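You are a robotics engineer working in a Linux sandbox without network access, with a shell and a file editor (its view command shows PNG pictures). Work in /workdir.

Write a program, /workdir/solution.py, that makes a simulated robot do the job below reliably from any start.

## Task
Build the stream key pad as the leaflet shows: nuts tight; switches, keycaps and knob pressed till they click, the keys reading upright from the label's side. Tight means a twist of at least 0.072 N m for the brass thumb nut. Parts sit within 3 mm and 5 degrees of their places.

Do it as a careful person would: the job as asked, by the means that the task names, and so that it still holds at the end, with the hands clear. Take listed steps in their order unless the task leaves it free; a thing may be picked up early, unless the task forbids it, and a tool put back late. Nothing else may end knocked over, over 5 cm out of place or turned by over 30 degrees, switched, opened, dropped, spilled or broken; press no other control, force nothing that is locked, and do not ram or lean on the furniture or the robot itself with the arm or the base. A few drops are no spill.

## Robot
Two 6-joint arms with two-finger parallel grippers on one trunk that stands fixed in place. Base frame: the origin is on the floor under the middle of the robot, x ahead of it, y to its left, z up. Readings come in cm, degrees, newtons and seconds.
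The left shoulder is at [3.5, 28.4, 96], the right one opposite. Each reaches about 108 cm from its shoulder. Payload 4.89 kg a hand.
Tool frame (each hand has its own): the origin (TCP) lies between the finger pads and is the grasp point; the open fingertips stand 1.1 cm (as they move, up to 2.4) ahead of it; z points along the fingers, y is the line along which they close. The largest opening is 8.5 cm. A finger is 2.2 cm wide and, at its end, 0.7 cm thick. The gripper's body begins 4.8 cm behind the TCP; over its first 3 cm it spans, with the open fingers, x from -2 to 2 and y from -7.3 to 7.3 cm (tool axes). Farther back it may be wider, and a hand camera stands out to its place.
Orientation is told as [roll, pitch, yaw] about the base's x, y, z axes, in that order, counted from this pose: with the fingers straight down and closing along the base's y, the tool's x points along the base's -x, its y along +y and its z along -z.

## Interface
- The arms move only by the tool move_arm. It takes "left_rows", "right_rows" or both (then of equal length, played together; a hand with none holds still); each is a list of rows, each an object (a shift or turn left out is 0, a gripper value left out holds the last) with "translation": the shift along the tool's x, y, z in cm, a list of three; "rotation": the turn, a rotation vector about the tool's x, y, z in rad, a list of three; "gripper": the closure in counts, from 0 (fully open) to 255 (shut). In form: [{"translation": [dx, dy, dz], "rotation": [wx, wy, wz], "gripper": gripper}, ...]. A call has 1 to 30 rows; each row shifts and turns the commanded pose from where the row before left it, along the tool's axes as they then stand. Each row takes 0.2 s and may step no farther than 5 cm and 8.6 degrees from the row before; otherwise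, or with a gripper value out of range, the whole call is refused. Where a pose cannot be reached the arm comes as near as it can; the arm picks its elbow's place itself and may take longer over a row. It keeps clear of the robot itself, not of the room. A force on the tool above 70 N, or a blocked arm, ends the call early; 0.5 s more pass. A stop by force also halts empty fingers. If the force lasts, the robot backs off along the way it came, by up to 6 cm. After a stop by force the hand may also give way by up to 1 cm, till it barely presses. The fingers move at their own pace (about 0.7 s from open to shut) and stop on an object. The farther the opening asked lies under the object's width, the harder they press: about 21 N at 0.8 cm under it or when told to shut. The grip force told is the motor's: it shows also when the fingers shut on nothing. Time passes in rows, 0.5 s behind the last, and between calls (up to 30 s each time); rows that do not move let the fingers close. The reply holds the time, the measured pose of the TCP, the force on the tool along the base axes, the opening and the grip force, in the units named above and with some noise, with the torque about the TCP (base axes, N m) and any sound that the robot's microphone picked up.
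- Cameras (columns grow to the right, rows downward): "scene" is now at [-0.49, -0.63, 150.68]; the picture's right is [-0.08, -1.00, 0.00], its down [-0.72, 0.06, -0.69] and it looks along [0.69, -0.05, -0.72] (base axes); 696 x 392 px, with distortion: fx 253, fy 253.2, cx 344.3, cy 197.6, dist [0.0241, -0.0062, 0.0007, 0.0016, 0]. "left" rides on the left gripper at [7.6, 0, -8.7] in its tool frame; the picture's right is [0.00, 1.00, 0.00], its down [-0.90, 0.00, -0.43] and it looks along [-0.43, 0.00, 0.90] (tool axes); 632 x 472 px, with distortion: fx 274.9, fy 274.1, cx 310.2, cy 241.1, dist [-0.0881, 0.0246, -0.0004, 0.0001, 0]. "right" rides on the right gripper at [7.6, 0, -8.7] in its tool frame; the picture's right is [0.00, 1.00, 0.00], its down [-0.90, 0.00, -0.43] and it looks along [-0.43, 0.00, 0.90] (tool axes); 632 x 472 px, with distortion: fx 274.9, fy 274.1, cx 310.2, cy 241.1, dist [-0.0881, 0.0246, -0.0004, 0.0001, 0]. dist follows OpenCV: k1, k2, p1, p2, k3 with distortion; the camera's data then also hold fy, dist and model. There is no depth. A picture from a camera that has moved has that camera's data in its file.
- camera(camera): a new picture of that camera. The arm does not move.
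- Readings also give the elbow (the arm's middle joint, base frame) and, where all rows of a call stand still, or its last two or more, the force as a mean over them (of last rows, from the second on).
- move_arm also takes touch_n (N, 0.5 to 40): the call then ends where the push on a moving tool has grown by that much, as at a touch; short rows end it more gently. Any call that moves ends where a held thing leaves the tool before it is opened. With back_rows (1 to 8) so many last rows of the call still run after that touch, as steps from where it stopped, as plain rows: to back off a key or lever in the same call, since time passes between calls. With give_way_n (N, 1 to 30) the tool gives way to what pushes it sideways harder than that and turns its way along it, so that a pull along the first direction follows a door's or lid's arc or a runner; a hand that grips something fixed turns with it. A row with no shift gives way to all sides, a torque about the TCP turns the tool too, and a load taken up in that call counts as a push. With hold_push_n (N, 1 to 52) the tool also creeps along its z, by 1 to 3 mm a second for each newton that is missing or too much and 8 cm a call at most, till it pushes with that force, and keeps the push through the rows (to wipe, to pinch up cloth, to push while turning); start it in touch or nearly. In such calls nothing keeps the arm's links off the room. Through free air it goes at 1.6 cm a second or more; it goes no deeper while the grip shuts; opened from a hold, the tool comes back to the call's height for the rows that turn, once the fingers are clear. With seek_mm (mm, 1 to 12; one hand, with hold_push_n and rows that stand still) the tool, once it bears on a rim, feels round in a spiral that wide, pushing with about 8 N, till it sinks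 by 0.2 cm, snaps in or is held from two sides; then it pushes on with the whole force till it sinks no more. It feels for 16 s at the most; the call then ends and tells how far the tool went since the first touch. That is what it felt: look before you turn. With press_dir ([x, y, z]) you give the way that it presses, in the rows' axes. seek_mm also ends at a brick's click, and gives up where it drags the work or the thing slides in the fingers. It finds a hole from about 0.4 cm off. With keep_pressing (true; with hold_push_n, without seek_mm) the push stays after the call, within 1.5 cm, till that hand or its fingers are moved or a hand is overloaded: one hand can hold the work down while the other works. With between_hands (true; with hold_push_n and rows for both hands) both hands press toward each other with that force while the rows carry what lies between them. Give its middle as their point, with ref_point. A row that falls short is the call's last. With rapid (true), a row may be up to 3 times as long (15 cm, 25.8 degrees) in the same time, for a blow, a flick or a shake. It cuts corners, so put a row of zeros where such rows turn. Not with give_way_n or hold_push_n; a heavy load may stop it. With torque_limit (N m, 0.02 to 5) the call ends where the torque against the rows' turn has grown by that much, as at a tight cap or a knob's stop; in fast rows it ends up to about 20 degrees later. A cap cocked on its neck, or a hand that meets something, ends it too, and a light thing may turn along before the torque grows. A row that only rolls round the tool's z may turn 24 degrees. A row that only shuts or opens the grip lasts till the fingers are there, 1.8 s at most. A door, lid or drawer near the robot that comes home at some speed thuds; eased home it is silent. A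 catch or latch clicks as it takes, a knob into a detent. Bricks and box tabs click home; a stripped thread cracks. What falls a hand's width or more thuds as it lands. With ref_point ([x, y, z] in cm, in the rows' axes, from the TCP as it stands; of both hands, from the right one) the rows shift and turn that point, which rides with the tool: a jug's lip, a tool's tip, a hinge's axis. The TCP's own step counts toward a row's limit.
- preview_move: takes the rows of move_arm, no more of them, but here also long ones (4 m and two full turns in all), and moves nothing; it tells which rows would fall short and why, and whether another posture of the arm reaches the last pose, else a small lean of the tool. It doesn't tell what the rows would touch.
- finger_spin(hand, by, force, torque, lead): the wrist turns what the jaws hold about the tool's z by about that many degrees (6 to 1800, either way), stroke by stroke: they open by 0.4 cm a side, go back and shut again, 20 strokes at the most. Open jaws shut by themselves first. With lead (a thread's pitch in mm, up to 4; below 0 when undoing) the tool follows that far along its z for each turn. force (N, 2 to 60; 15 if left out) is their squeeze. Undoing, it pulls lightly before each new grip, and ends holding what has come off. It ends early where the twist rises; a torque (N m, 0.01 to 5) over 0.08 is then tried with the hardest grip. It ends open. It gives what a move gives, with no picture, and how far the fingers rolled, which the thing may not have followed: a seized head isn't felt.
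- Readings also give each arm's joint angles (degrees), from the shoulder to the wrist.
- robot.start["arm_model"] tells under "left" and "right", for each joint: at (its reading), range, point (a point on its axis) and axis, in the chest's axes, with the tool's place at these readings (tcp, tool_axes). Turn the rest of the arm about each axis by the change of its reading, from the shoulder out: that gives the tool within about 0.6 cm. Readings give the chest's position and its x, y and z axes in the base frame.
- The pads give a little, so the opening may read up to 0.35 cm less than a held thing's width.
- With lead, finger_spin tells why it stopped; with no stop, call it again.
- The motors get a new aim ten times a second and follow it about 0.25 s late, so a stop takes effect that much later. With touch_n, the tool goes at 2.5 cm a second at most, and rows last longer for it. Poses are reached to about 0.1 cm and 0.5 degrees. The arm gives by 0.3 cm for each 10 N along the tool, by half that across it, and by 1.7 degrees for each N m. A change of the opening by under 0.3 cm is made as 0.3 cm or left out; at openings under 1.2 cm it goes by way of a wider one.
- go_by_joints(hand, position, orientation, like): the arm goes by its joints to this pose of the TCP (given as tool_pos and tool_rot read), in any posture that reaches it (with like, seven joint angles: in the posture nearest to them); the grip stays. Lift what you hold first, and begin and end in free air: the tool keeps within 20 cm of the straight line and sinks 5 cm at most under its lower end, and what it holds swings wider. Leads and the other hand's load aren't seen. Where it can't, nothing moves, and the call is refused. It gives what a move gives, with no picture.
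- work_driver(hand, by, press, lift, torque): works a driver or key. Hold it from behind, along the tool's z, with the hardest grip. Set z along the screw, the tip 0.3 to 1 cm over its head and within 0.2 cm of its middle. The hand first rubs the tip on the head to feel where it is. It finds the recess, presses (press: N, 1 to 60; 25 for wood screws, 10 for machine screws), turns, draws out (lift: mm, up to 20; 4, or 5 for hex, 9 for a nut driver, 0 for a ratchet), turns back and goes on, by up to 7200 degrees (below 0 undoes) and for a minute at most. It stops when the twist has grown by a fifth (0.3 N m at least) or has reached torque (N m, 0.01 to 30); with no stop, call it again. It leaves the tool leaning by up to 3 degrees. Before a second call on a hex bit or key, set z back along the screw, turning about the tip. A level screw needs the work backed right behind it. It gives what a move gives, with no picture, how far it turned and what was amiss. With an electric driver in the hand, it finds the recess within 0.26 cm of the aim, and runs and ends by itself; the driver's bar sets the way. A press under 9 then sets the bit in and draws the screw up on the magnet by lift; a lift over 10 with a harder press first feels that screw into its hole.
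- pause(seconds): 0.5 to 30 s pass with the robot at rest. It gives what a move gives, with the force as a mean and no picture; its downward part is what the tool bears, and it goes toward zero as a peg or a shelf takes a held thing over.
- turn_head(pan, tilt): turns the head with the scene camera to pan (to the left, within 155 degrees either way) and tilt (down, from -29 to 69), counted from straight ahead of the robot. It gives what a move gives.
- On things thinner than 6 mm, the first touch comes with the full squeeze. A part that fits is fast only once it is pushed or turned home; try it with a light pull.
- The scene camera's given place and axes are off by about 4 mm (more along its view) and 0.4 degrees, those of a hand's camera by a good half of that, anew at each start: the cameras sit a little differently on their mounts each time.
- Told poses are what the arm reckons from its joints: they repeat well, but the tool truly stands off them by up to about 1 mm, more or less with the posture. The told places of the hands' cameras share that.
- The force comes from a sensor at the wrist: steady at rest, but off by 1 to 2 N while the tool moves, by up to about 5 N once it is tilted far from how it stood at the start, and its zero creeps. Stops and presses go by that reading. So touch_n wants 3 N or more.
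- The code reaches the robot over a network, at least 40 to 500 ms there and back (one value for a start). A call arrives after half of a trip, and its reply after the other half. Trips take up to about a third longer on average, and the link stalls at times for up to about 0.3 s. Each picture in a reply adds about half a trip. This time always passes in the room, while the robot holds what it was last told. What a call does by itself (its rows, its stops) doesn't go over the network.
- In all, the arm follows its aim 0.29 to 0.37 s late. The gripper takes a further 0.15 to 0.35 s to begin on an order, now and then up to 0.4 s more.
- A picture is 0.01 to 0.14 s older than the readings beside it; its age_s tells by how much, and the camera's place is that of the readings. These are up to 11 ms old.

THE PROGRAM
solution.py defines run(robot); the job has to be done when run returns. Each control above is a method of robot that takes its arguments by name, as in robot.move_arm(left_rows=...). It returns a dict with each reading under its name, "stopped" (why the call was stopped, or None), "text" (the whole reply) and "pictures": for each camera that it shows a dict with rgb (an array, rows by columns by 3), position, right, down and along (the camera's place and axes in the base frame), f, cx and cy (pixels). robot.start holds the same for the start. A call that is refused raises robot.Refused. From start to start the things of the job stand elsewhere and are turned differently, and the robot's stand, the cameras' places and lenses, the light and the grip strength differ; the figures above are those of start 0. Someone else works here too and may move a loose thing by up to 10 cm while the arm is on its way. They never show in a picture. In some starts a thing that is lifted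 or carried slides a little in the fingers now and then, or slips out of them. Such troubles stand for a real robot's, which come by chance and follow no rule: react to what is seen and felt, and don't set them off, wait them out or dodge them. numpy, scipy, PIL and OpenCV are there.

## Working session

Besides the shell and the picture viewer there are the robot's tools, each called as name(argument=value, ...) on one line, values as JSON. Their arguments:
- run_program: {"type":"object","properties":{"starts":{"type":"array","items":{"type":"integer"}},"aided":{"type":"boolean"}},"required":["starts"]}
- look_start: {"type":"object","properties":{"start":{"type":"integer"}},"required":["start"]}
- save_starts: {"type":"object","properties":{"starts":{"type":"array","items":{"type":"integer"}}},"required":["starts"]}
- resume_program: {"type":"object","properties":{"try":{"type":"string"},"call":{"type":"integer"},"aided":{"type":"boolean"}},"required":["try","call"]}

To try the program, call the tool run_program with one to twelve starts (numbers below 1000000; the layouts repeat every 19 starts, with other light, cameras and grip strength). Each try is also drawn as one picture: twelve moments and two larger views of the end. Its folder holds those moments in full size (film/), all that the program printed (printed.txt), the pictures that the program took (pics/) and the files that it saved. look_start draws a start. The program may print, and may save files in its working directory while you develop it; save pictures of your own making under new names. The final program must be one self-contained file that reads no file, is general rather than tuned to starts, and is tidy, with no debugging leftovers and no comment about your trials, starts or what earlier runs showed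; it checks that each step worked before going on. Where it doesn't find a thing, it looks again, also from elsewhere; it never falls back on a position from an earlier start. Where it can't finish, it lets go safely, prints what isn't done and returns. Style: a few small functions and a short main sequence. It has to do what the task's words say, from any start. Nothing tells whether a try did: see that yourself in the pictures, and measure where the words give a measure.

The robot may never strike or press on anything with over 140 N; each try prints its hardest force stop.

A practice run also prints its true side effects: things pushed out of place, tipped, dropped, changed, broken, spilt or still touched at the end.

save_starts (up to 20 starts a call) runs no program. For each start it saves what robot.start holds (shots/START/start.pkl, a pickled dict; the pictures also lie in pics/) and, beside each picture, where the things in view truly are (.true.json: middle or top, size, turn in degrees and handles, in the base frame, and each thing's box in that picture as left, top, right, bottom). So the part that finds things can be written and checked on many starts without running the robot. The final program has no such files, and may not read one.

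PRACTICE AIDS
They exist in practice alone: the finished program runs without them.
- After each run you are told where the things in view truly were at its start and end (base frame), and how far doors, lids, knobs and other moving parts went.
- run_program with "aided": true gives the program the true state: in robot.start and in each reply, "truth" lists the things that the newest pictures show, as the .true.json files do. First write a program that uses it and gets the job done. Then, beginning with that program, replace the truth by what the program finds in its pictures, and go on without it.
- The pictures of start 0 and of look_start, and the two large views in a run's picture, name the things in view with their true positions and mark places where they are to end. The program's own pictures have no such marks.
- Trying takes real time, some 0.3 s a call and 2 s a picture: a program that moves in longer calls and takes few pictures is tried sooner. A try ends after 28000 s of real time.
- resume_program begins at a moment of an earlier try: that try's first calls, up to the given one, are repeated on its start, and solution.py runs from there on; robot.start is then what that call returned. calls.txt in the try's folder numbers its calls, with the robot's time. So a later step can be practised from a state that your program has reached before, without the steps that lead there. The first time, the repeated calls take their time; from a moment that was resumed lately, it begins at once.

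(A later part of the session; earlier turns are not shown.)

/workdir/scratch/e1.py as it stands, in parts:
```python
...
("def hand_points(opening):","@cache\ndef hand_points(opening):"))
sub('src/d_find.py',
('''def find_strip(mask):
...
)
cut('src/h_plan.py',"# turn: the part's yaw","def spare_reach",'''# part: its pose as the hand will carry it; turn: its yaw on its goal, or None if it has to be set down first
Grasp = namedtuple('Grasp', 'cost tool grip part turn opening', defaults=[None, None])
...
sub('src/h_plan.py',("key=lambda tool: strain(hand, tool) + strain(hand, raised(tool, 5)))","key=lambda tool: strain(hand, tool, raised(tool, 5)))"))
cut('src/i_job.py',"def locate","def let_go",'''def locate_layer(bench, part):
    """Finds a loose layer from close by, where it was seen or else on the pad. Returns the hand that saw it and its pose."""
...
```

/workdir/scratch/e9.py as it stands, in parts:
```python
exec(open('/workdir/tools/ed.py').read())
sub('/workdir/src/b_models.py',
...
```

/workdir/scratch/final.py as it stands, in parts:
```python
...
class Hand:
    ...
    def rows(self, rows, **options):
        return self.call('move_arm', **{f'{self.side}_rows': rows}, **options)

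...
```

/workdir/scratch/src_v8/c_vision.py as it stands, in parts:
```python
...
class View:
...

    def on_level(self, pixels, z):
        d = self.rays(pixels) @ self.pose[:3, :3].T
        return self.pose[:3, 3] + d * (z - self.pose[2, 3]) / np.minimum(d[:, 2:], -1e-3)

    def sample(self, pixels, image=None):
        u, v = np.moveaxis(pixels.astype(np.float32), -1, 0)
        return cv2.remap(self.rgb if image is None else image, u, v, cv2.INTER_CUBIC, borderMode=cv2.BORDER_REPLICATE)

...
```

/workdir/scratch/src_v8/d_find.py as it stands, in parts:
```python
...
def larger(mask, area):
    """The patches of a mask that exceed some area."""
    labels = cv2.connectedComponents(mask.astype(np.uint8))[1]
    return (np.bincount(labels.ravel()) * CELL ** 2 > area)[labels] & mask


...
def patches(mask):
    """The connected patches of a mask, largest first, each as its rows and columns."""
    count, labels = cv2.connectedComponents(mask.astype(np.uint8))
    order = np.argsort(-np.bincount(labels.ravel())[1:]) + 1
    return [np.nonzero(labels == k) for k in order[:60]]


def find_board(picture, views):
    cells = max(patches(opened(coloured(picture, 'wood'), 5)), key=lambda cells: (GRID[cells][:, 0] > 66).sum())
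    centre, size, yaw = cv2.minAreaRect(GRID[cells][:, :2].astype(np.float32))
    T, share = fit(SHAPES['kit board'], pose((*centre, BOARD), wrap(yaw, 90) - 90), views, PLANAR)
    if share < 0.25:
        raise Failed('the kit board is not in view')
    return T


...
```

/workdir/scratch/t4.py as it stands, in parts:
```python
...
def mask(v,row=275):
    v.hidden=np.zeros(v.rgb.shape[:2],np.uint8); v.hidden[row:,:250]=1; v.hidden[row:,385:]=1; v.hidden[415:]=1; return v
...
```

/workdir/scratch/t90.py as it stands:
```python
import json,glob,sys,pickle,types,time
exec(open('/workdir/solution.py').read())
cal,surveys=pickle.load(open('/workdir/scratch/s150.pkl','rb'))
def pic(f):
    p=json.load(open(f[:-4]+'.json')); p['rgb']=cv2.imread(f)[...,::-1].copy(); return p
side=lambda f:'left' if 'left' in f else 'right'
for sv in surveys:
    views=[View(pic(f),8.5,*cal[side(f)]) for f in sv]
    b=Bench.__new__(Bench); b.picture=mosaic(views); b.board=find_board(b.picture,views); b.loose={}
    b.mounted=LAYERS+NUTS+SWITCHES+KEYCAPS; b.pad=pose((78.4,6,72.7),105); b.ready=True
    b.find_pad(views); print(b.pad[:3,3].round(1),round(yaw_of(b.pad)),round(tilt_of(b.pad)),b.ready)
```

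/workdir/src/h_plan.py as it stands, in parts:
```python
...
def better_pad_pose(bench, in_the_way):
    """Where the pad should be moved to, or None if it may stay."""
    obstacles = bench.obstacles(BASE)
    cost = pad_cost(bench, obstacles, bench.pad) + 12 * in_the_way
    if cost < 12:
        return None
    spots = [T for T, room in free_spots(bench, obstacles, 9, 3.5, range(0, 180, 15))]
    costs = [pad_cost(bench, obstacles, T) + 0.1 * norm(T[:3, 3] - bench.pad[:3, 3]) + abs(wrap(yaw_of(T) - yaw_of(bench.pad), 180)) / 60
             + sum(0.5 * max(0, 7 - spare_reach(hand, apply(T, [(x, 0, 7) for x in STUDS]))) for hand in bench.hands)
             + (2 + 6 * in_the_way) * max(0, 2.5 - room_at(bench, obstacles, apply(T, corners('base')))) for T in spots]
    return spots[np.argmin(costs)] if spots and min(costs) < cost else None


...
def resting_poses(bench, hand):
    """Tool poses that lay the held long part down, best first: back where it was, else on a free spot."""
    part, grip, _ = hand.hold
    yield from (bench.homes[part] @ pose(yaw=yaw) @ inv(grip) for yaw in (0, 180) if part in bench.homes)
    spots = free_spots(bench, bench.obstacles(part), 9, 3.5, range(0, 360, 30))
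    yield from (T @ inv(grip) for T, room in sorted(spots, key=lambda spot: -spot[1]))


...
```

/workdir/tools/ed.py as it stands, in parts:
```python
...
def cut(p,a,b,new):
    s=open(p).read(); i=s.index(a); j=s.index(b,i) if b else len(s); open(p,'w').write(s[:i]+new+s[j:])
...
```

```bash
cd /workdir; grep -A42 "grasp blue keycap" runs/024_start127/log.txt | cut -c1-200 | sed -n '12,60p'; echo; grep -h "'hold_push_n': 32" -B14 runs/026_start137/log.txt | grep -v shot | cut -c1-170 | head -5; grep -h -B22 "'hold_push_n': 32" runs/026_start137/log.txt runs/026_start141/log.txt | grep "hold_push\|clicked\|pushed\|down" | cut -c1-170
```

```text
  #821 1703.0 r  [75.73,-7.45,79.04] [0.1,-0.4,59.7] F[0.9,-0.4,-1.1] Tz0.04 w3.99 0.1 
  #822 1704.3 r  [75.73,-7.46,81.56] [0.1,-0.4,59.2] F[1.2,-0.4,-1.5] Tz0.01 w3.99 0.0 
  #823 1706.8 r  [62.94,-10.26,95.88] [0.1,-0.1,-0.4] F[1.4,-0.4,-0.9] Tz0.02 w8.5 0.1 
  #824 shot 276
  #825 1709.0 r  [82.89,-4.28,95.9] [-0.2,-14.9,0.2] F[0.2,-0.6,0.3] Tz0.02 w8.5 0.1 
  #826 shot 277
  #827 1710.9 r  [84.88,-18.36,95.85] [0.2,-15.1,0.0] F[0.7,-0.3,0.1] Tz0.03 w8.5 0.0 
  #828 shot 278
  #829 1713.0 r  [82.85,-34.39,95.88] [0.2,-15.1,0.0] F[0.9,-0.2,-0.3] Tz0.01 w8.5 0.1 
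  #830 shot 279
  #831 1715.2 r  [62.87,-32.24,95.94] [-0.3,-0.3,0.0] F[1.6,-0.1,-0.8] Tz0.05 w8.5 0.0 
  #832 shot 280
  #833 1717.2 r  [47.86,-42.05,95.87] [-0.1,0.0,-0.4] F[1.3,0.2,-1.0] Tz0.03 w8.5 0.2 
  #834 1719.7 l  [63.16,9.86,95.92] [0.2,0.2,0.0] F[-0.5,0.4,-1.7] Tz0.04 w8.47 0.1 
  #835 shot 281
  #836 1721.9 l  [83.08,3.91,95.89] [0.1,-14.8,0.0] F[-0.7,0.2,-2.2] Tz0.03 w8.47 0.0 
  #837 shot 282
  #838 1723.7 l  [85.13,17.9,95.92] [0.0,-14.9,0.1] F[-0.3,-0.2,-1.9] Tz0.03 w8.47 0.0 
  #839 shot 283
  #840 1726.5 l  [83.2,33.85,95.9] [0.0,-15.0,0.0] F[-1.0,-0.2,-1.8] Tz0.02 w8.47 0.1 
  #841 shot 284
  #842 1728.6 l  [63.1,31.88,95.98] [-0.1,-0.3,0.0] F[-0.4,0.8,-1.4] Tz0.01 w8.47 0.0 
  #843 shot 285
  #844 1733.9 l  [48.07,42.15,96.03] [-0.1,-0.2,0.0] F[-0.3,0.5,-1.0] Tz0.02 w8.47 0.2 
  #845 1737.0 r  [71.36,-4.7,80.19] [0.2,0.2,59.2] F[1.4,-0.2,-0.8] Tz0.01 w3.01 0.1 
  #846 shot 286
  #847 1738.7 r  [80.01,-9.88,80.16] [0.2,0.2,59.1] F[1.2,0.1,-0.7] Tz0.02 w3.01 0.1 
  #848 shot 287
track [-0.02, -0.02, 0.08, -0.0, -0.0, -0.42] 0.57 z 72.78
track [-0.02, -0.02, 0.08, -0.0, -0.0, -0.42] 0.57 z 72.78
sits blue keycap [0.08, 0.0, 0.22, 0.0, 0.0, 0.61] 0.96 0.93 1
  #849 1744.7 r  [75.69,-7.39,80.57] [-0.1,0.0,59.1] F[1.9,-0.3,-0.5] Tz0.01 w0.0 18.6 

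  #404 964.1 l  [82.98,33.87,96.01] [0.0,-15.0,0.0] F[0.0,-1.0,-0.2] Tz0.02 w8.51 0.0 
  #406 966.1 l  [62.95,31.84,95.98] [0.0,0.0,0.0] F[0.6,-0.5,0.5] Tz-0.02 w8.51 0.0 
  #408 970.5 l  [47.95,42.0,95.96] [0.0,0.0,0.0] F[0.7,-0.3,0.3] Tz-0.02 w8.51 0.1 
  #409 973.7 r  [72.59,-2.78,80.19] [0.1,0.0,44.7] F[-0.1,-0.5,0.6] Tz-0.01 w2.95 0.1 
  #411 975.3 r  [79.63,-10.0,80.24] [0.1,0.0,44.7] F[-0.5,-0.2,-0.2] Tz0.02 w2.95 0.2 
  #415 982.2 r {'hold_push_n': 32} [76.18,-6.39,78.51] [-0.1,-0.3,44.7] F[-7.1,-2.0,30.9] Tz-0.01 w0.0 21.2 heard: snap
down [-0.05, -0.0, -0.55, -0.1, 0.1, -0.03]
  #624 1318.7 r {'hold_push_n': 6} [78.68,-3.74,78.65] [0.1,0.0,45.1] F[-2.3,-0.8,6.4] Tz0.03 w2.2 25.3 
pushed 0.46
  #625 1321.7 r {'hold_push_n': 10,'seek_mm': 3} [78.59,-3.8,78.2] [-0.4,-0.3,45.1] F[-0.8,0.2,1.9] Tz0.02 w2.2 26.2 the right tool went since the first touch: [-0.11,-0.
  #626 1323.4 r {'hold_push_n': 15} [78.59,-3.75,78.06] [-0.4,-0.4,45.1] F[-4.1,-1.8,13.3] Tz0.03 w2.16 24.8 
clicked False -0.13
  #637 1340.1 r {'hold_push_n': 32} [78.71,-3.77,79.52] [-0.3,0.0,45.1] F[-10.3,-4.2,32.4] Tz0.02 w0.0 21.3 heard: snap
down [-0.03, 0.01, -0.09, 0.0, 0.0, 0.15]
  #274 814.5 r {'hold_push_n': 6} [74.31,8.64,77.77] [0.0,0.0,25.6] F[-0.3,0.6,3.9] Tz0.0 w1.48 29.6 
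pushed 0.07
  #275 816.4 r {'hold_push_n': 15} [74.31,8.65,77.75] [0.0,-0.1,25.6] F[-3.2,-1.1,13.2] Tz0.0 w1.48 30.2 
clicked False 0.05
  #286 832.6 r {'hold_push_n': 32} [74.38,8.74,78.6] [-0.2,-0.4,26.1] F[-6.3,-4.2,32.1] Tz-0.01 w0.0 24.9 heard: snap
down [-0.04, 0.04, -0.49, -0.1, -0.1, -0.11]
  #429 1086.0 r {'hold_push_n': 6} [68.68,5.98,78.24] [0.0,-0.3,25.9] F[1.7,0.6,6.6] Tz-0.02 w2.15 28.4 
pushed -0.06
  #430 1087.8 r {'hold_push_n': 15} [68.69,5.99,78.19] [-0.2,-0.1,25.4] F[-1.1,-0.5,12.9] Tz0.0 w2.15 28.1 
clicked False -0.11
  #441 1104.7 r {'hold_push_n': 32} [68.73,5.96,79.56] [0.0,-0.2,25.9] F[-7.5,-4.5,32.7] Tz-0.01 w0.0 24.7 heard: snap
```

```bash
cd /workdir; cp -r src scratch/src_v9; python3 - <<'E'
import ast,re,builtins
s=open('solution.py').read(); t=ast.parse(s)
defs=[n.name for n in ast.walk(t) if isinstance(n,(ast.FunctionDef,ast.ClassDef))]
top=[x.id for n in t.body if isinstance(n,ast.Assign) for tt in n.targets for x in ast.walk(tt) if isinstance(x,ast.Name)]
imp=[a.asname or a.name for n in t.body if isinstance(n,(ast.Import,ast.ImportFrom)) for a in n.names]
print('unused',[d for d in defs+top+imp if len(re.findall(r'\b'+d+r'\b',s))<2])
known=set(defs+top+imp+dir(builtins))
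for f in ast.walk(t):
    if isinstance(f,ast.FunctionDef):
        st={x.id for x in ast.walk(f) if isinstance(x,ast.Name) and isinstance(x.ctx,ast.Store)}|{a.arg for x in ast.walk(f) if isinstance(x,ast.arguments) for a in x.args+([x.vararg] if x.vararg else [])+([x.kwarg] if x.kwarg else [])}
        ld={x.id for x in ast.walk(f) if isinstance(x,ast.Name) and isinstance(x.ctx,ast.Load)}
        if st-ld-{'_','self'}: print('unused local',f.name,st-ld-{'_','self'})
for f in t.body:
    if isinstance(f,(ast.FunctionDef,ast.ClassDef)):
        st={x.id for x in ast.walk(f) if isinstance(x,ast.Name) and isinstance(x.ctx,ast.Store)}|{a.arg for x in ast.walk(f) if isinstance(x,ast.arguments) for a in x.args+([x.vararg] if x.vararg else [])+([x.kwarg] if x.kwarg else [])}|{x.name for x in ast.walk(f) if isinstance(x,ast.ExceptHandler)}
        ld={x.id for x in ast.walk(f) if isinstance(x,ast.Name) and isinstance(x.ctx,ast.Load)}
        if ld-st-known: print('undefined',f.name,ld-st-known)
print('longest',sorted(map(len,s.split('\n')))[-5:]); print([l for l in s.split('\n') if re.search(r'open\(|truth|start ?\d|trial|debug|TODO',l)])
E
sed -n '/^def push(hand/,/^def spin/p;/^def place(/,/^def secure/p' solution.py
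```

```text
unused ['run', 'on_level']
unused local patches {'count'}
unused local find_board {'size'}
unused local better_pad_pose {'room'}
unused local resting_poses {'room'}
longest [132, 132, 133, 137, 139]
[]
def push(hand, force, **options):
    hand.rows([{}] * 5, hold_push_n=force, **options)


def touch_down(hand, tool):
    hand.move(raised(tool, 2.1), step=1)
    hand.clicked = False
    hand.move(raised(tool, -0.25), step=0.25, touch_n=3)


def lower_onto_seat(bench, hand):
    """Brings the held part over its seat and down till it touches. Returns the tool pose that would seat it."""
    def goal():
        return bench.seat(hand.hold.part, hand.hold.turn) @ inv(hand.hold.grip)

    views, held = side_views(hand, goal(), bench.pad), SHAPES[hand.hold.part.kind].solids
    if not track_pad(bench, [view.without(held, view.tool @ hand.hold.grip) for view in views], bench.mounted):
        bench.ready = False
        raise Failed('the pad has moved')
    hand.move(raised(goal(), HOVER - goal()[2, 3]))
    check_grip(hand, views)
    touch_down(hand, goal())
    return goal()


def slip_on(hand, goal):
    """Lets the held layer down over the studs. If it has stopped on them, it is pushed, and then they are felt for."""
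    limit = 0.3 if hand.hold.part.kind == 'plate' else 0.6
    for options in ({}, {'seek_mm': 3}):
        if height_over(hand, goal) > limit:
            push(hand, 8, **options)
    if height_over(hand, goal) > limit:
        raise Failed(f'the {title(hand.hold.part)} does not go over the studs')
    let_go(hand)
    return True


def press_in(hand, goal):
    """Presses the held switch or knob in, feeling for the way if it has stopped on a rim. Returns True if it clicked."""
    push(hand, 6)
    if not hand.clicked and height_over(hand, goal) > 0.27:
        push(hand, 10, seek_mm=3)
        if not hand.clicked and height_over(hand, goal) > 0.27 and 'it sank' not in hand.reply['text']:
            raise Failed(f'the {title(hand.hold.part)} does not go in')
    push(hand, 15)
    let_go(hand)
    return hand.clicked


def press_on(hand, goal):
    """Presses the held keycap on till it clicks, if need be a little to each side. Feeling round would pull the switch out."""
    for shift in (None, (0.15, 0), (-0.15, 0), (0, 0.15), (0, -0.15), (0, 0)):
        if shift:
            hand.rise(goal[2, 3] + 2.1)
            touch_down(hand, goal @ pose((*shift, 0)))
        push(hand, 6)
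        push(hand, 20 if shift else 15)
        hand.rows([{'translation': [0, 0, -0.7]}, {}])  # no late click may come while the cap is lifted
        if hand.clicked:
            let_go(hand)
            return True
    raise Failed(f'the {title(hand.hold.part)} does not go on')


def spin(hand, angle, torque):
def place(bench, part):
    """Puts a part on its seat. Returns True if it is fast there."""
    hand = fetch(bench, part)
    goal = lower_onto_seat(bench, hand)
    if part.kind == 'nut':
        fast = screw_tight(hand)
    else:
        fast = (slip_on if is_long(part) else press_on if part.kind == 'keycap' else press_in)(hand, goal)
    if not sits(bench, hand, part):
        raise Failed(f'the {title(part)} does not sit right')
    return fast


def tighten(bench, hand, part):
    """Turns a nut that rests on its stud. Returns True if it has got tight."""
    tool = closed_on(GRIPS['nut'], tool_over(bench, hand, part, GRIPS['nut'].middle, range(0, 360, 20)), 0.1)
    hand.move(raised(tool, 2.5), opening=3.0)
    if hand.move(tool, step=0.4, touch_n=4) and height_over(hand, tool) > 0.3:
        raise Failed('something is in the way of the nut')
    return screw_tight(hand)


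def press_home(bench, hand, part):
    """Presses with the shut fingertips on a part that rests on its seat. Returns True if it is home."""
    tool = tool_over(bench, hand, part, corners(part.kind)[:, 2].max() + fingertip(0))
    hand.move(raised(tool, 1.5), opening=0)
    hand.clicked = False
    hand.move(raised(tool, -0.4), step=0.25, touch_n=3)
    push(hand, 32)
    home = hand.clicked or abs(height_over(hand, tool)) < 0.25
    hand.move(backed(hand.pose, 2.5))
    return home


def secure(bench, part):
```

```bash
cd /workdir; cat > scratch/e2.py <<'E'
exec(open('/workdir/tools/ed.py').read())
s('i_job.py','''        hand.rows([{'translation': [0, 0, -0.7]}, {}])  # no late click may come while the cap is lifted
''','''        if not hand.clicked:  # the push is eased first, so that no late click comes while the cap is being lifted
            hand.rows([{'translation': [0, 0, -0.7]}, {}])
''')
cut('/workdir/src/c_vision.py','    def on_level(self, pixels, z):','    def sample(self, pixels, image=None):','')
s('d_find.py','''    count, labels = cv2.connectedComponents(mask.astype(np.uint8))
    order''','''    labels = cv2.connectedComponents(mask.astype(np.uint8))[1]
    order''')
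s('d_find.py','centre, size, yaw = cv2.minAreaRect','centre, _, yaw = cv2.minAreaRect')
s('h_plan.py','spots = [T for T, room in free_spots','spots = [T for T, _ in free_spots')
s('h_plan.py','for T, room in sorted(spots','for T, _ in sorted(spots')
E
python3 scratch/e2.py; python3 tools/final.py; grep -n "on_level\|\.rays(" solution.py; sed -n '/^def press_on/,/^def spin/p' solution.py; rm -rf scratch/src_v9; cp -r src scratch/src_v9; cp solution.py scratch/final_v9.py; sed -i 's/for sv in surveys:/for sv in surveys[:1]:/' scratch/t90.py; python3 scratch/t90.py
```

```text
1691 lines
372:    return places, view.rays(view.project(places)), looks
599:        return self.view.pose[:3, 3], self.view.pose[:3, :3] @ self.view.rays(middle)[0]
def press_on(hand, goal):
    """Presses the held keycap on till it clicks, if need be a little to each side. Feeling round would pull the switch out."""
    for shift in (None, (0.15, 0), (-0.15, 0), (0, 0.15), (0, -0.15), (0, 0)):
        if shift:
            hand.rise(goal[2, 3] + 2.1)
            touch_down(hand, goal @ pose((*shift, 0)))
        push(hand, 6)
        push(hand, 20 if shift else 15)
        if not hand.clicked:  # the push is eased first, so that no late click comes while the cap is being lifted
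            hand.rows([{'translation': [0, 0, -0.7]}, {}])
        if hand.clicked:
            let_go(hand)
            return True
    raise Failed(f'the {title(hand.hold.part)} does not go on')


def spin(hand, angle, torque):
[88.6  8.1 72.9] 138 0 False
```

run_program(starts=[158,159,160,161,162,163,164,165,166,167,168,169])

```text
start 158: the program ran to its end; ended at 1418 s after 565 calls; force stops 0; side effects: none; picture: runs/030_start158/film.png
truly, at the start (base frame, cm): stream pad base middle [73.5, 1.9, 74.2], turned 33.0 degrees; pink foam sheet middle [83.6, 20.3, 73.7], turned -89.0 degrees; green circuit board middle [75.6, 20.2, 74.4], turned -89.0 degrees; silver switch plate middle [67.6, 20.1, 73.7], turned -89.0 degrees; brass thumb nut middle [86.8, -29.8, 73.3], turned 135.0 degrees; brass thumb nut middle [82.9, -12.5, 73.3], turned -80.0 degrees; red pad switch middle [66.1, -10.8, 73.5], turned -63.0 degrees; red pad keycap middle [61.0, -22.3, 73.2], turned -114.0 degrees; blue pad switch middle [75.3, -32.1, 72.8], turned -24.0 degrees; blue pad keycap middle [62.2, -18.2, 73.2], turned -16.0 degrees; yellow pad switch middle [65.7, -23.5, 73.5], turned 39.0 degrees; yellow pad keycap middle [60.1, 10.0, 73.2], turned 148.0 degrees; black volume knob middle [88.6, -11.9, 73.5], turned -74.0 degrees; key pad kit board middle [74.5, -0.3, 72.7], turned -89.0 degrees
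truly, at the end (base frame, cm): stream pad base middle [73.5, 2.0, 74.2], turned 33.0 degrees; pink foam sheet middle [73.5, 2.1, 74.3], turned 33.0 degrees; green circuit board middle [73.6, 2.0, 75.4], turned 33.0 degrees; silver switch plate middle [73.6, 2.0, 74.9], turned 33.0 degrees; brass thumb nut middle [67.3, -2.0, 75.7], turned 84.0 degrees; brass thumb nut middle [79.7, 6.0, 75.7], turned -88.0 degrees; red pad switch middle [69.7, -0.5, 75.4], turned -57.0 degrees; red pad keycap middle [69.7, -0.5, 76.3], turned 33.0 degrees; blue pad switch middle [71.8, 0.9, 75.4], turned 33.0 degrees; blue pad keycap middle [71.8, 0.9, 76.3], turned 33.0 degrees; yellow pad switch middle [73.9, 2.2, 75.4], turned 33.0 degrees; yellow pad keycap middle [73.9, 2.2, 76.3], turned 32.0 degrees; black volume knob middle [77.0, 4.3, 76.4], turned -54.0 degrees
the fingers missed the blue switch
the red keycap has shifted in the fingers
The key pad is built.

start 159: the program ran to its end; ended at 1236 s after 488 calls; force stops 0; side effects: none; picture: runs/030_start159/film.png
truly, at the start (base frame, cm): stream pad base middle [84.2, 6.4, 74.1], turned 19.0 degrees; pink foam sheet middle [84.5, 29.5, 73.7], turned -90.0 degrees; green circuit board middle [76.5, 29.5, 74.4], turned -90.0 degrees; silver switch plate middle [68.5, 29.5, 73.7], turned -90.0 degrees; brass thumb nut middle [92.8, 19.6, 72.6], turned 166.0 degrees; brass thumb nut middle [89.0, -9.0, 73.3], turned -56.0 degrees; red pad switch middle [75.1, -20.8, 73.5], turned -17.0 degrees; red pad keycap middle [66.9, -15.9, 73.2], turned -84.0 degrees; blue pad switch middle [63.4, 1.7, 73.5], turned 149.0 degrees; blue pad keycap middle [62.9, 20.5, 73.2], turned -2.0 degrees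; yellow pad switch middle [67.4, 11.3, 73.5], turned 77.0 degrees; yellow pad keycap middle [60.4, 10.7, 73.2], turned -118.0 degrees; black volume knob middle [96.2, -18.0, 72.8], turned 139.0 degrees; key pad kit board middle [75.0, 9.0, 72.7], turned -90.0 degrees
truly, at the end (base frame, cm): stream pad base middle [72.1, -3.0, 74.2], turned 16.0 degrees; pink foam sheet middle [72.1, -2.9, 74.3], turned -165.0 degrees; green circuit board middle [72.1, -2.9, 75.4], turned 15.0 degrees; silver switch plate middle [72.1, -2.9, 74.9], turned 15.0 degrees; brass thumb nut middle [79.3, -1.0, 75.7], turned -28.0 degrees; brass thumb nut middle [65.0, -4.9, 75.7], turned -71.0 degrees; red pad switch middle [67.6, -4.2, 75.4], turned 15.0 degrees; red pad keycap middle [67.6, -4.2, 76.3], turned 14.0 degrees; blue pad switch middle [70.0, -3.5, 75.4], turned -165.0 degrees; blue pad keycap middle [70.0, -3.5, 76.3], turned 15.0 degrees; yellow pad switch middle [72.4, -2.8, 75.4], turned 105.0 degrees; yellow pad keycap middle [72.4, -2.8, 76.3], turned 15.0 degrees; black volume knob middle [76.0, -1.8, 76.4], turned -167.0 degrees
The key pad is built.

start 160: the program ran to its end; ended at 1253 s after 570 calls; force stops 0; side effects: none; picture: runs/030_start160/film.png
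truly, at the start (base frame, cm): stream pad base middle [72.4, 7.6, 74.2], turned -155.0 degrees; pink foam sheet middle [86.2, 23.4, 73.7], turned -91.0 degrees; green circuit board middle [78.2, 23.5, 74.4], turned -91.0 degrees; silver switch plate middle [70.2, 23.6, 73.7], turned -91.0 degrees; brass thumb nut middle [81.9, -23.5, 73.3], turned -178.0 degrees; brass thumb nut middle [86.3, -12.2, 73.3], turned 116.0 degrees; red pad switch middle [72.9, -17.3, 73.5], turned 112.0 degrees; red pad keycap middle [78.8, -11.6, 73.2], turned 57.0 degrees; blue pad switch middle [68.7, -31.2, 72.8], turned 65.0 degrees; blue pad keycap middle [76.7, -27.5, 72.9], turned 88.0 degrees; yellow pad switch middle [61.7, -7.2, 73.5], turned 59.0 degrees; yellow pad keycap middle [66.9, -7.1, 73.2], turned 141.0 degrees; black volume knob middle [91.0, -19.0, 73.5], turned 158.0 degrees; key pad kit board middle [76.4, 3.0, 72.7], turned -91.0 degrees; folded purple t-shirt middle [97.0, -48.2, 75.1], turned -89.0 degrees; folded purple t-shirt middle [96.4, -47.6, 73.0], turned -91.0 degrees
truly, at the end (base frame, cm): stream pad base middle [72.5, 7.5, 74.2], turned -154.0 degrees; pink foam sheet middle [72.4, 7.5, 74.3], turned 26.0 degrees; green circuit board middle [72.5, 7.6, 75.4], turned -154.0 degrees; silver switch plate middle [72.5, 7.5, 74.9], turned -154.0 degrees; brass thumb nut middle [79.1, 10.7, 75.7], turned 160.0 degrees; brass thumb nut middle [65.8, 4.3, 75.7], turned 85.0 degrees; red pad switch middle [76.7, 9.5, 75.4], turned 116.0 degrees; red pad keycap middle [76.7, 9.5, 76.3], turned -154.0 degrees; blue pad switch middle [74.4, 8.4, 75.4], turned 116.0 degrees; blue pad keycap middle [74.4, 8.4, 76.3], turned -154.0 degrees; yellow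 pad switch middle [72.2, 7.4, 75.4], turned 26.0 degrees; yellow pad keycap middle [72.2, 7.4, 76.3], turned -154.0 degrees; black volume knob middle [68.8, 5.8, 76.4], turned 171.0 degrees
the nut is not where it was seen
the nut has shifted in the fingers
the blue switch has slipped out of the fingers
The key pad is built.

start 161: the program ran to its end; ended at 1413 s after 545 calls; force stops 0; side effects: none; picture: runs/030_start161/film.png
truly, at the start (base frame, cm): stream pad base middle [75.4, -2.1, 74.2], turned 90.0 degrees; pink foam sheet middle [82.7, 20.9, 73.7], turned -89.0 degrees; green circuit board middle [74.7, 20.8, 74.4], turned -89.0 degrees; silver switch plate middle [66.7, 20.7, 73.7], turned -89.0 degrees; brass thumb nut middle [94.0, -17.9, 72.6], turned -34.0 degrees; brass thumb nut middle [90.8, -27.3, 72.6], turned -131.0 degrees; red pad switch middle [64.3, 5.9, 73.5], turned -100.0 degrees; red pad keycap middle [73.1, -20.0, 73.2], turned 176.0 degrees; blue pad switch middle [63.2, -7.6, 73.5], turned 27.0 degrees; blue pad keycap middle [59.3, -15.0, 73.2], turned -117.0 degrees; yellow pad switch middle [68.0, -23.1, 73.5], turned 54.0 degrees; yellow pad keycap middle [67.8, -5.1, 73.2], turned -3.0 degrees; black volume knob middle [87.6, -2.6, 73.5], turned 35.0 degrees; key pad kit board middle [73.5, 0.2, 72.7], turned -89.0 degrees
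truly, at the end (base frame, cm): stream pad base middle [75.4, -2.1, 74.2], turned 89.0 degrees; pink foam sheet middle [75.4, -2.1, 74.3], turned -91.0 degrees; green circuit board middle [75.5, -2.1, 75.4], turned 89.0 degrees; silver switch plate middle [75.5, -2.1, 74.9], turned 89.0 degrees; brass thumb nut middle [75.5, 5.3, 75.7], turned -111.0 degrees; brass thumb nut middle [75.3, -9.5, 75.7], turned -173.0 degrees; red pad switch middle [75.4, -6.7, 75.4], turned 179.0 degrees; red pad keycap middle [75.4, -6.7, 76.3], turned 89.0 degrees; blue pad switch middle [75.5, -4.2, 75.4], turned 89.0 degrees; blue pad keycap middle [75.5, -4.2, 76.3], turned 90.0 degrees; yellow pad switch middle [75.5, -1.7, 75.4], turned 179.0 degrees; yellow pad keycap middle [75.5, -1.7, 76.3], turned 89.0 degrees; black volume knob middle [75.6, 2.0, 76.4], turned -17.0 degrees
the yellow switch has slipped out of the fingers
the fingers missed the knob
The key pad is built.

start 162: the program ran to its end; ended at 1473 s after 671 calls; force stops 0; side effects: none; picture: runs/030_start162/film.png
truly, at the start (base frame, cm): stream pad base middle [92.0, 10.0, 74.1], turned 178.0 degrees; pink foam sheet middle [89.5, 29.5, 73.7], turned -90.0 degrees; green circuit board middle [81.5, 29.5, 74.4], turned -90.0 degrees; silver switch plate middle [73.5, 29.5, 73.7], turned -90.0 degrees; brass thumb nut middle [95.7, 17.8, 72.9], turned 25.0 degrees; brass thumb nut middle [85.4, -16.1, 73.3], turned 48.0 degrees; red pad switch middle [69.0, -5.6, 73.5], turned -149.0 degrees; red pad keycap middle [72.6, 6.0, 73.2], turned 122.0 degrees; blue pad switch middle [65.2, 2.4, 73.5], turned 124.0 degrees; blue pad keycap middle [74.0, 1.0, 73.2], turned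 -133.0 degrees; yellow pad switch middle [68.0, -17.3, 73.5], turned 116.0 degrees; yellow pad keycap middle [63.7, 21.0, 72.5], turned 21.0 degrees; black volume knob middle [104.1, -18.6, 72.8], turned -92.0 degrees; key pad kit board middle [80.0, 9.0, 72.7], turned -90.0 degrees
truly, at the end (base frame, cm): stream pad base middle [75.2, -7.8, 74.2], turned -137.0 degrees; pink foam sheet middle [75.3, -7.8, 74.3], turned -137.0 degrees; green circuit board middle [75.3, -7.8, 75.4], turned -137.0 degrees; silver switch plate middle [75.3, -7.8, 74.9], turned -137.0 degrees; brass thumb nut middle [69.8, -12.9, 75.7], turned 119.0 degrees; brass thumb nut middle [80.6, -2.7, 75.7], turned -138.0 degrees; red pad switch middle [78.7, -4.6, 75.4], turned -47.0 degrees; red pad keycap middle [78.7, -4.6, 76.3], turned -137.0 degrees; blue pad switch middle [76.8, -6.3, 75.4], turned -138.0 degrees; blue pad keycap middle [76.8, -6.3, 76.3], turned -137.0 degrees; yellow pad switch middle [75.0, -8.0, 75.4], turned 133.0 degrees; yellow pad keycap middle [75.0, -8.0, 76.3], turned -137.0 degrees; black volume knob middle [72.3, -10.5, 76.4], turned -55.0 degrees
the fingers missed the nut
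the nut has slipped out of the fingers
the yellow keycap has shifted in the fingers
The key pad is built.

start 163: the program ran to its end; ended at 1231 s after 496 calls; force stops 0; side effects: none; picture: runs/030_start163/film.png
truly, at the start (base frame, cm): stream pad base middle [88.2, -14.1, 74.2], turned 136.0 degrees; pink foam sheet middle [93.3, 10.9, 73.7], turned -91.0 degrees; green circuit board middle [87.5, 9.8, 74.4], turned 94.0 degrees; silver switch plate middle [77.3, 11.2, 73.7], turned -91.0 degrees; brass thumb nut middle [101.4, -9.7, 72.6], turned -112.0 degrees; brass thumb nut middle [94.0, -25.6, 73.3], turned 92.0 degrees; red pad switch middle [83.2, -40.8, 72.7], turned 85.0 degrees; red pad keycap middle [86.2, -27.9, 73.2], turned 16.0 degrees; blue pad switch middle [76.6, -23.8, 73.5], turned -10.0 degrees; blue pad keycap middle [74.1, -32.8, 73.2], turned 22.0 degrees; yellow pad switch middle [82.0, -27.1, 73.5], turned -19.0 degrees; yellow pad keycap middle [82.4, -31.0, 73.2], turned 19.0 degrees; black volume knob middle [95.6, -33.8, 73.5], turned -54.0 degrees
truly, at the end (base frame, cm): stream pad base middle [77.6, -9.4, 74.2], turned -120.0 degrees; pink foam sheet middle [77.6, -9.3, 74.3], turned 60.0 degrees; green circuit board middle [77.6, -9.3, 75.4], turned -120.0 degrees; silver switch plate middle [77.6, -9.3, 74.9], turned -120.0 degrees; brass thumb nut middle [73.9, -15.8, 75.7], turned -118.0 degrees; brass thumb nut middle [81.3, -3.0, 75.7], turned 83.0 degrees; red pad keycap middle [79.9, -5.3, 76.3], turned -121.0 degrees; blue pad switch middle [78.6, -7.5, 75.4], turned 59.0 degrees; blue pad keycap middle [78.6, -7.5, 76.3], turned -121.0 degrees; yellow pad switch middle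 [77.4, -9.7, 75.4], turned -30.0 degrees; yellow pad keycap middle [77.4, -9.7, 76.3], turned -121.0 degrees; black volume knob middle [75.6, -12.9, 76.4], turned 12.0 degrees
The key pad is built.

start 164: the program ran to its end; ended at 1151 s after 449 calls; force stops 0; side effects: none; picture: runs/030_start164/film.png
truly, at the start (base frame, cm): stream pad base middle [79.7, -5.6, 74.2], turned 71.0 degrees; pink foam sheet middle [88.4, 13.6, 73.7], turned -88.0 degrees; green circuit board middle [80.4, 13.3, 74.4], turned -88.0 degrees; silver switch plate middle [72.5, 13.0, 73.7], turned -88.0 degrees; brass thumb nut middle [100.2, -5.3, 72.6], turned 106.0 degrees; brass thumb nut middle [92.7, -12.2, 73.3], turned -53.0 degrees; red pad switch middle [72.0, -18.6, 73.5], turned -23.0 degrees; red pad keycap middle [69.6, -13.2, 73.2], turned -73.0 degrees; blue pad switch middle [68.2, -24.4, 73.5], turned -78.0 degrees; blue pad keycap middle [69.0, -1.0, 73.2], turned 139.0 degrees; yellow pad switch middle [69.1, -34.3, 73.5], turned -106.0 degrees; yellow pad keycap middle [63.7, -6.4, 72.8], turned 164.0 degrees; black volume knob middle [95.3, -23.8, 73.5], turned -178.0 degrees
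truly, at the end (base frame, cm): stream pad base middle [79.7, -5.5, 74.2], turned 70.0 degrees; pink foam sheet middle [79.7, -5.6, 74.3], turned -110.0 degrees; green circuit board middle [79.8, -5.5, 75.4], turned 70.0 degrees; silver switch plate middle [79.8, -5.5, 74.9], turned 70.0 degrees; brass thumb nut middle [82.2, 1.4, 75.7], turned 40.0 degrees; brass thumb nut middle [77.2, -12.5, 75.7], turned -106.0 degrees; red pad switch middle [78.2, -9.8, 75.4], turned 71.0 degrees; red pad keycap middle [78.2, -9.8, 76.3], turned 70.0 degrees; blue pad switch middle [79.1, -7.5, 75.4], turned -20.0 degrees; blue pad keycap middle [79.1, -7.5, 76.3], turned 70.0 degrees; yellow pad switch middle [79.9, -5.1, 75.4], turned -19.0 degrees; yellow pad keycap middle [79.9, -5.1, 76.3], turned 71.0 degrees; black volume knob middle [81.2, -1.7, 76.4], turned -123.0 degrees
The key pad is built.

start 165: the program ran to its end; ended at 1475 s after 709 calls; force stops 0; side effects: none; picture: runs/030_start165/film.png
truly, at the start (base frame, cm): stream pad base middle [85.4, -7.5, 74.2], turned 43.0 degrees; pink foam sheet middle [84.1, 15.4, 73.7], turned -88.0 degrees; green circuit board middle [76.1, 15.1, 74.4], turned -88.0 degrees; silver switch plate middle [68.1, 14.9, 73.7], turned -88.0 degrees; brass thumb nut middle [81.9, -37.2, 72.6], turned 171.0 degrees; brass thumb nut middle [91.7, -32.9, 72.9], turned 33.0 degrees; red pad switch middle [69.2, -35.4, 73.5], turned 125.0 degrees; red pad keycap middle [69.1, -7.4, 73.2], turned -165.0 degrees; blue pad switch middle [74.8, -29.4, 73.5], turned -78.0 degrees; blue pad keycap middle [65.6, -10.9, 73.2], turned -23.0 degrees; yellow pad switch middle [66.5, -18.7, 73.5], turned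 -130.0 degrees; yellow pad keycap middle [69.1, -23.2, 73.2], turned -106.0 degrees; black volume knob middle [82.0, -23.4, 73.5], turned 59.0 degrees; key pad kit board middle [75.2, -5.4, 72.7], turned -88.0 degrees; folded purple t-shirt middle [97.1, -53.1, 75.1], turned -89.0 degrees; folded purple t-shirt middle [96.4, -52.6, 73.0], turned -91.0 degrees
truly, at the end (base frame, cm): stream pad base middle [76.7, -5.7, 74.2], turned 59.0 degrees; pink foam sheet middle [76.7, -5.6, 74.3], turned 59.0 degrees; green circuit board middle [76.8, -5.6, 75.4], turned 59.0 degrees; silver switch plate middle [76.8, -5.6, 74.9], turned 59.0 degrees; brass thumb nut middle [80.5, 0.7, 75.7], turned 94.0 degrees; brass thumb nut middle [72.9, -12.0, 75.7], turned 14.0 degrees; red pad switch middle [74.4, -9.6, 75.4], turned 148.0 degrees; red pad keycap middle [74.4, -9.6, 76.3], turned 59.0 degrees; blue pad keycap middle [75.7, -7.4, 76.3], turned 59.0 degrees; yellow pad keycap middle [77.0, -5.3, 76.3], turned 59.0 degrees; black volume knob middle [78.9, -2.1, 76.4], turned 124.0 degrees
the foam has slipped out of the fingers
the foam has slipped out of the fingers
the foam has slipped out of the fingers
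the nut is not where it was seen
The key pad is built.

start 166: the program ran to its end; ended at 1157 s after 486 calls; force stops 0; side effects: none; picture: runs/030_start166/film.png
truly, at the start (base frame, cm): stream pad base middle [71.4, 9.5, 74.2], turned 26.0 degrees; pink foam sheet middle [84.5, 29.5, 73.7], turned -90.0 degrees; green circuit board middle [76.5, 29.5, 74.4], turned -90.0 degrees; silver switch plate middle [68.5, 29.5, 73.7], turned -90.0 degrees; brass thumb nut middle [81.2, -22.5, 72.6], turned -51.0 degrees; brass thumb nut middle [97.5, 0.9, 72.6], turned -16.0 degrees; red pad switch middle [70.7, -16.6, 73.5], turned 50.0 degrees; red pad keycap middle [69.1, -3.4, 73.2], turned -156.0 degrees; blue pad switch middle [69.1, -12.6, 73.5], turned -140.0 degrees; blue pad keycap middle [80.0, -2.2, 73.2], turned -40.0 degrees; yellow pad switch middle [75.9, -19.0, 73.5], turned 130.0 degrees; yellow pad keycap middle [69.7, -8.4, 73.2], turned -113.0 degrees; black volume knob middle [94.7, -5.6, 72.8], turned -96.0 degrees; key pad kit board middle [75.0, 9.0, 72.7], turned -90.0 degrees
truly, at the end (base frame, cm): stream pad base middle [72.1, 9.0, 74.2], turned -47.0 degrees; pink foam sheet middle [72.1, 9.0, 74.3], turned 133.0 degrees; green circuit board middle [72.2, 9.0, 75.4], turned -46.0 degrees; silver switch plate middle [72.1, 9.0, 74.9], turned -46.0 degrees; brass thumb nut middle [67.0, 14.3, 75.7], turned -126.0 degrees; brass thumb nut middle [77.2, 3.6, 75.7], turned 162.0 degrees; red pad switch middle [69.0, 12.3, 75.4], turned 44.0 degrees; red pad keycap middle [69.0, 12.3, 76.3], turned -46.0 degrees; blue pad switch middle [70.7, 10.5, 75.4], turned 133.0 degrees; blue pad keycap middle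 [70.7, 10.5, 76.3], turned -46.0 degrees; yellow pad switch middle [72.4, 8.7, 75.4], turned 44.0 degrees; yellow pad keycap middle [72.4, 8.7, 76.3], turned -47.0 degrees; black volume knob middle [75.0, 6.0, 76.4], turned -137.0 degrees
The key pad is built.

start 167: the program ran to its end; ended at 1149 s after 492 calls; force stops 0; side effects: none; picture: runs/030_start167/film.png
truly, at the start (base frame, cm): stream pad base middle [78.1, 5.6, 74.2], turned 157.0 degrees; pink foam sheet middle [85.0, 24.2, 73.7], turned -91.0 degrees; green circuit board middle [77.0, 24.3, 74.4], turned -91.0 degrees; silver switch plate middle [69.0, 24.4, 73.7], turned -91.0 degrees; brass thumb nut middle [84.6, -20.0, 73.3], turned -70.0 degrees; brass thumb nut middle [89.4, -17.7, 73.3], turned 7.0 degrees; red pad switch middle [57.5, -18.2, 72.7], turned -98.0 degrees; red pad keycap middle [61.3, -13.5, 73.2], turned 123.0 degrees; blue pad switch middle [65.5, -8.2, 73.5], turned 1.0 degrees; blue pad keycap middle [76.2, -26.1, 73.2], turned 5.0 degrees; yellow pad switch middle [67.9, -25.8, 73.5], turned 173.0 degrees; yellow pad keycap middle [60.4, -6.4, 73.2], turned -34.0 degrees; black volume knob middle [89.7, -13.0, 73.5], turned 120.0 degrees; key pad kit board middle [75.2, 3.8, 72.7], turned -91.0 degrees; orange t-shirt middle [95.8, 51.8, 74.8], its own corners (two of the hem, then the upper outer ends) [[84.8, 56.5, 72.2], [96.2, 46.1, 72.1], [94.1, 48.0, 73.7], [92.0, 59.9, 72.1]], the middle of its top edge [102.6, 49.6, 72.6], 21% lying open
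truly, at the end (base frame, cm): stream pad base middle [73.4, 4.0, 74.2], turned 150.0 degrees; pink foam sheet middle [73.5, 4.0, 74.3], turned -29.0 degrees; green circuit board middle [73.5, 4.0, 75.4], turned 151.0 degrees; silver switch plate middle [73.5, 4.0, 74.9], turned 150.0 degrees; brass thumb nut middle [79.9, 0.3, 75.7], turned -31.0 degrees; red pad switch middle [77.5, 1.8, 75.4], turned 150.0 degrees; red pad keycap middle [77.5, 1.8, 76.3], turned 150.0 degrees; blue pad switch middle [75.3, 3.0, 75.4], turned -29.0 degrees; blue pad keycap middle [75.3, 3.0, 76.3], turned 150.0 degrees; yellow pad switch middle [73.2, 4.2, 75.4], turned 151.0 degrees; yellow pad keycap middle [73.2, 4.2, 76.3], turned 151.0 degrees; black volume knob middle [69.9, 6.0, 76.4], turned 75.0 degrees
The key pad is built.

start 168: the program ran to its end; ended at 1216 s after 532 calls; force stops 0; side effects: none; picture: runs/030_start168/film.png
truly, at the start (base frame, cm): stream pad base middle [77.1, 0.3, 74.2], turned 117.0 degrees; pink foam sheet middle [89.5, 19.5, 73.7], turned -90.0 degrees; green circuit board middle [83.3, 20.5, 74.4], turned 93.0 degrees; silver switch plate middle [73.5, 19.5, 73.7], turned -90.0 degrees; brass thumb nut middle [92.5, -23.4, 73.3], turned -153.0 degrees; brass thumb nut middle [93.4, -7.7, 73.3], turned -126.0 degrees; red pad switch middle [67.3, -6.4, 73.5], turned 14.0 degrees; red pad keycap middle [84.7, -21.3, 73.2], turned 178.0 degrees; blue pad switch middle [69.9, -32.5, 72.8], turned -102.0 degrees; blue pad keycap middle [65.6, -13.1, 73.2], turned -90.0 degrees; yellow pad switch middle [65.2, -23.6, 73.5], turned 170.0 degrees; yellow pad keycap middle [69.7, -23.4, 73.2], turned -77.0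 degrees; black volume knob middle [93.0, -12.1, 73.5], turned 42.0 degrees; key pad kit board middle [80.0, -1.0, 72.7], turned -90.0 degrees; orange t-shirt middle [100.8, 46.8, 74.8], its own corners (two of the hem, then the upper outer ends) [[89.8, 51.5, 72.2], [101.2, 41.1, 72.1], [99.1, 43.0, 73.7], [97.0, 54.9, 72.1]], the middle of its top edge [107.6, 44.6, 72.6], 21% lying open
truly, at the end (base frame, cm): stream pad base middle [76.8, 0.6, 74.2], turned 118.0 degrees; pink foam sheet middle [76.9, 0.6, 74.3], turned -62.0 degrees; green circuit board middle [76.9, 0.6, 75.4], turned 118.0 degrees; silver switch plate middle [76.9, 0.6, 74.9], turned 118.0 degrees; brass thumb nut middle [80.3, -6.0, 75.7], turned -169.0 degrees; brass thumb nut middle [73.3, 7.1, 75.7], turned -133.0 degrees; red pad switch middle [79.1, -3.5, 75.4], turned -62.0 degrees; red pad keycap middle [79.1, -3.5, 76.3], turned 118.0 degrees; blue pad switch middle [77.9, -1.3, 75.4], turned -153.0 degrees; blue pad keycap middle [77.9, -1.3, 76.3], turned 118.0 degrees; yellow pad switch middle [76.7, 0.9, 75.4], turned 118.0 degrees; yellow pad keycap middle [76.7, 0.9, 76.3], turned 118.0 degrees; black volume knob middle [75.0, 4.2, 76.4], turned -43.0 degrees
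the nut is not where it was seen
The key pad is built.

start 169: the program ran to its end; ended at 1359 s after 647 calls; force stops 0; side effects: none; picture: runs/030_start169/film.png
truly, at the start (base frame, cm): stream pad base middle [86.0, 9.4, 74.2], turned 96.0 degrees; pink foam sheet middle [89.2, 28.0, 73.7], turned -90.0 degrees; green circuit board middle [81.2, 28.0, 74.4], turned -90.0 degrees; silver switch plate middle [73.2, 28.0, 73.7], turned -90.0 degrees; brass thumb nut middle [94.8, -23.3, 72.8], turned -108.0 degrees; red pad switch middle [66.5, -12.3, 73.5], turned 96.0 degrees; red pad keycap middle [84.4, -16.3, 73.2], turned 101.0 degrees; blue pad switch middle [78.5, -9.1, 73.5], turned 97.0 degrees; blue pad keycap middle [72.6, -2.0, 73.2], turned -52.0 degrees; yellow pad switch middle [69.9, -20.3, 73.5], turned -111.0 degrees; yellow pad keycap middle [72.4, 7.2, 73.2], turned 7.0 degrees; black volume knob middle [97.9, -10.0, 72.8], turned 164.0 degrees; key pad kit board middle [79.8, 7.5, 72.7], turned -90.0 degrees
truly, at the end (base frame, cm): stream pad base middle [78.4, 5.8, 74.2], turned 104.0 degrees; pink foam sheet middle [78.5, 5.8, 74.3], turned -76.0 degrees; green circuit board middle [78.5, 5.8, 75.4], turned 104.0 degrees; silver switch plate middle [78.5, 5.8, 74.9], turned 104.0 degrees; brass thumb nut middle [76.7, 12.9, 75.7], turned -129.0 degrees; brass thumb nut middle [80.2, -1.4, 75.7], turned -127.0 degrees; red pad switch middle [79.6, 1.4, 75.4], turned 14.0 degrees; red pad keycap middle [79.6, 1.4, 76.3], turned 104.0 degrees; blue pad switch middle [79.0, 3.8, 75.4], turned -166.0 degrees; blue pad keycap middle [79.0, 3.8, 76.3], turned 105.0 degrees; yellow pad switch middle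 [78.4, 6.2, 75.4], turned 14.0 degrees; yellow pad keycap middle [78.4, 6.2, 76.3], turned 104.0 degrees; black volume knob middle [77.5, 9.8, 76.4], turned 131.0 degrees
the circuit board has slipped out of the fingers
something is in the way of the circuit board
the red switch has slipped out of the fingers
The key pad is built.
```

```bash
cd /workdir; python3 - <<'E'
import glob,cv2,numpy as np
num=lambda f:int(f.split('/')[-1].split('_')[0])
ims=[]
for d in sorted(glob.glob('runs/030_start*')):
    fs=sorted((f for f in glob.glob(d+'/pics/*.png') if 'scene' not in f),key=num)
    pair=[cv2.imread(f)[120:440,146:486] for f in fs[-2:]]
    im=np.hstack(pair); cv2.putText(im,d[-3:],(8,28),0,1,(0,0,255),2); ims.append(im)
cv2.imwrite('scratch/a.png',np.vstack([np.hstack(ims[i:i+3]) for i in range(0,12,3)]))
E
cmp solution.py runs/030_start158/solution.py && echo same
```

```text
same
```

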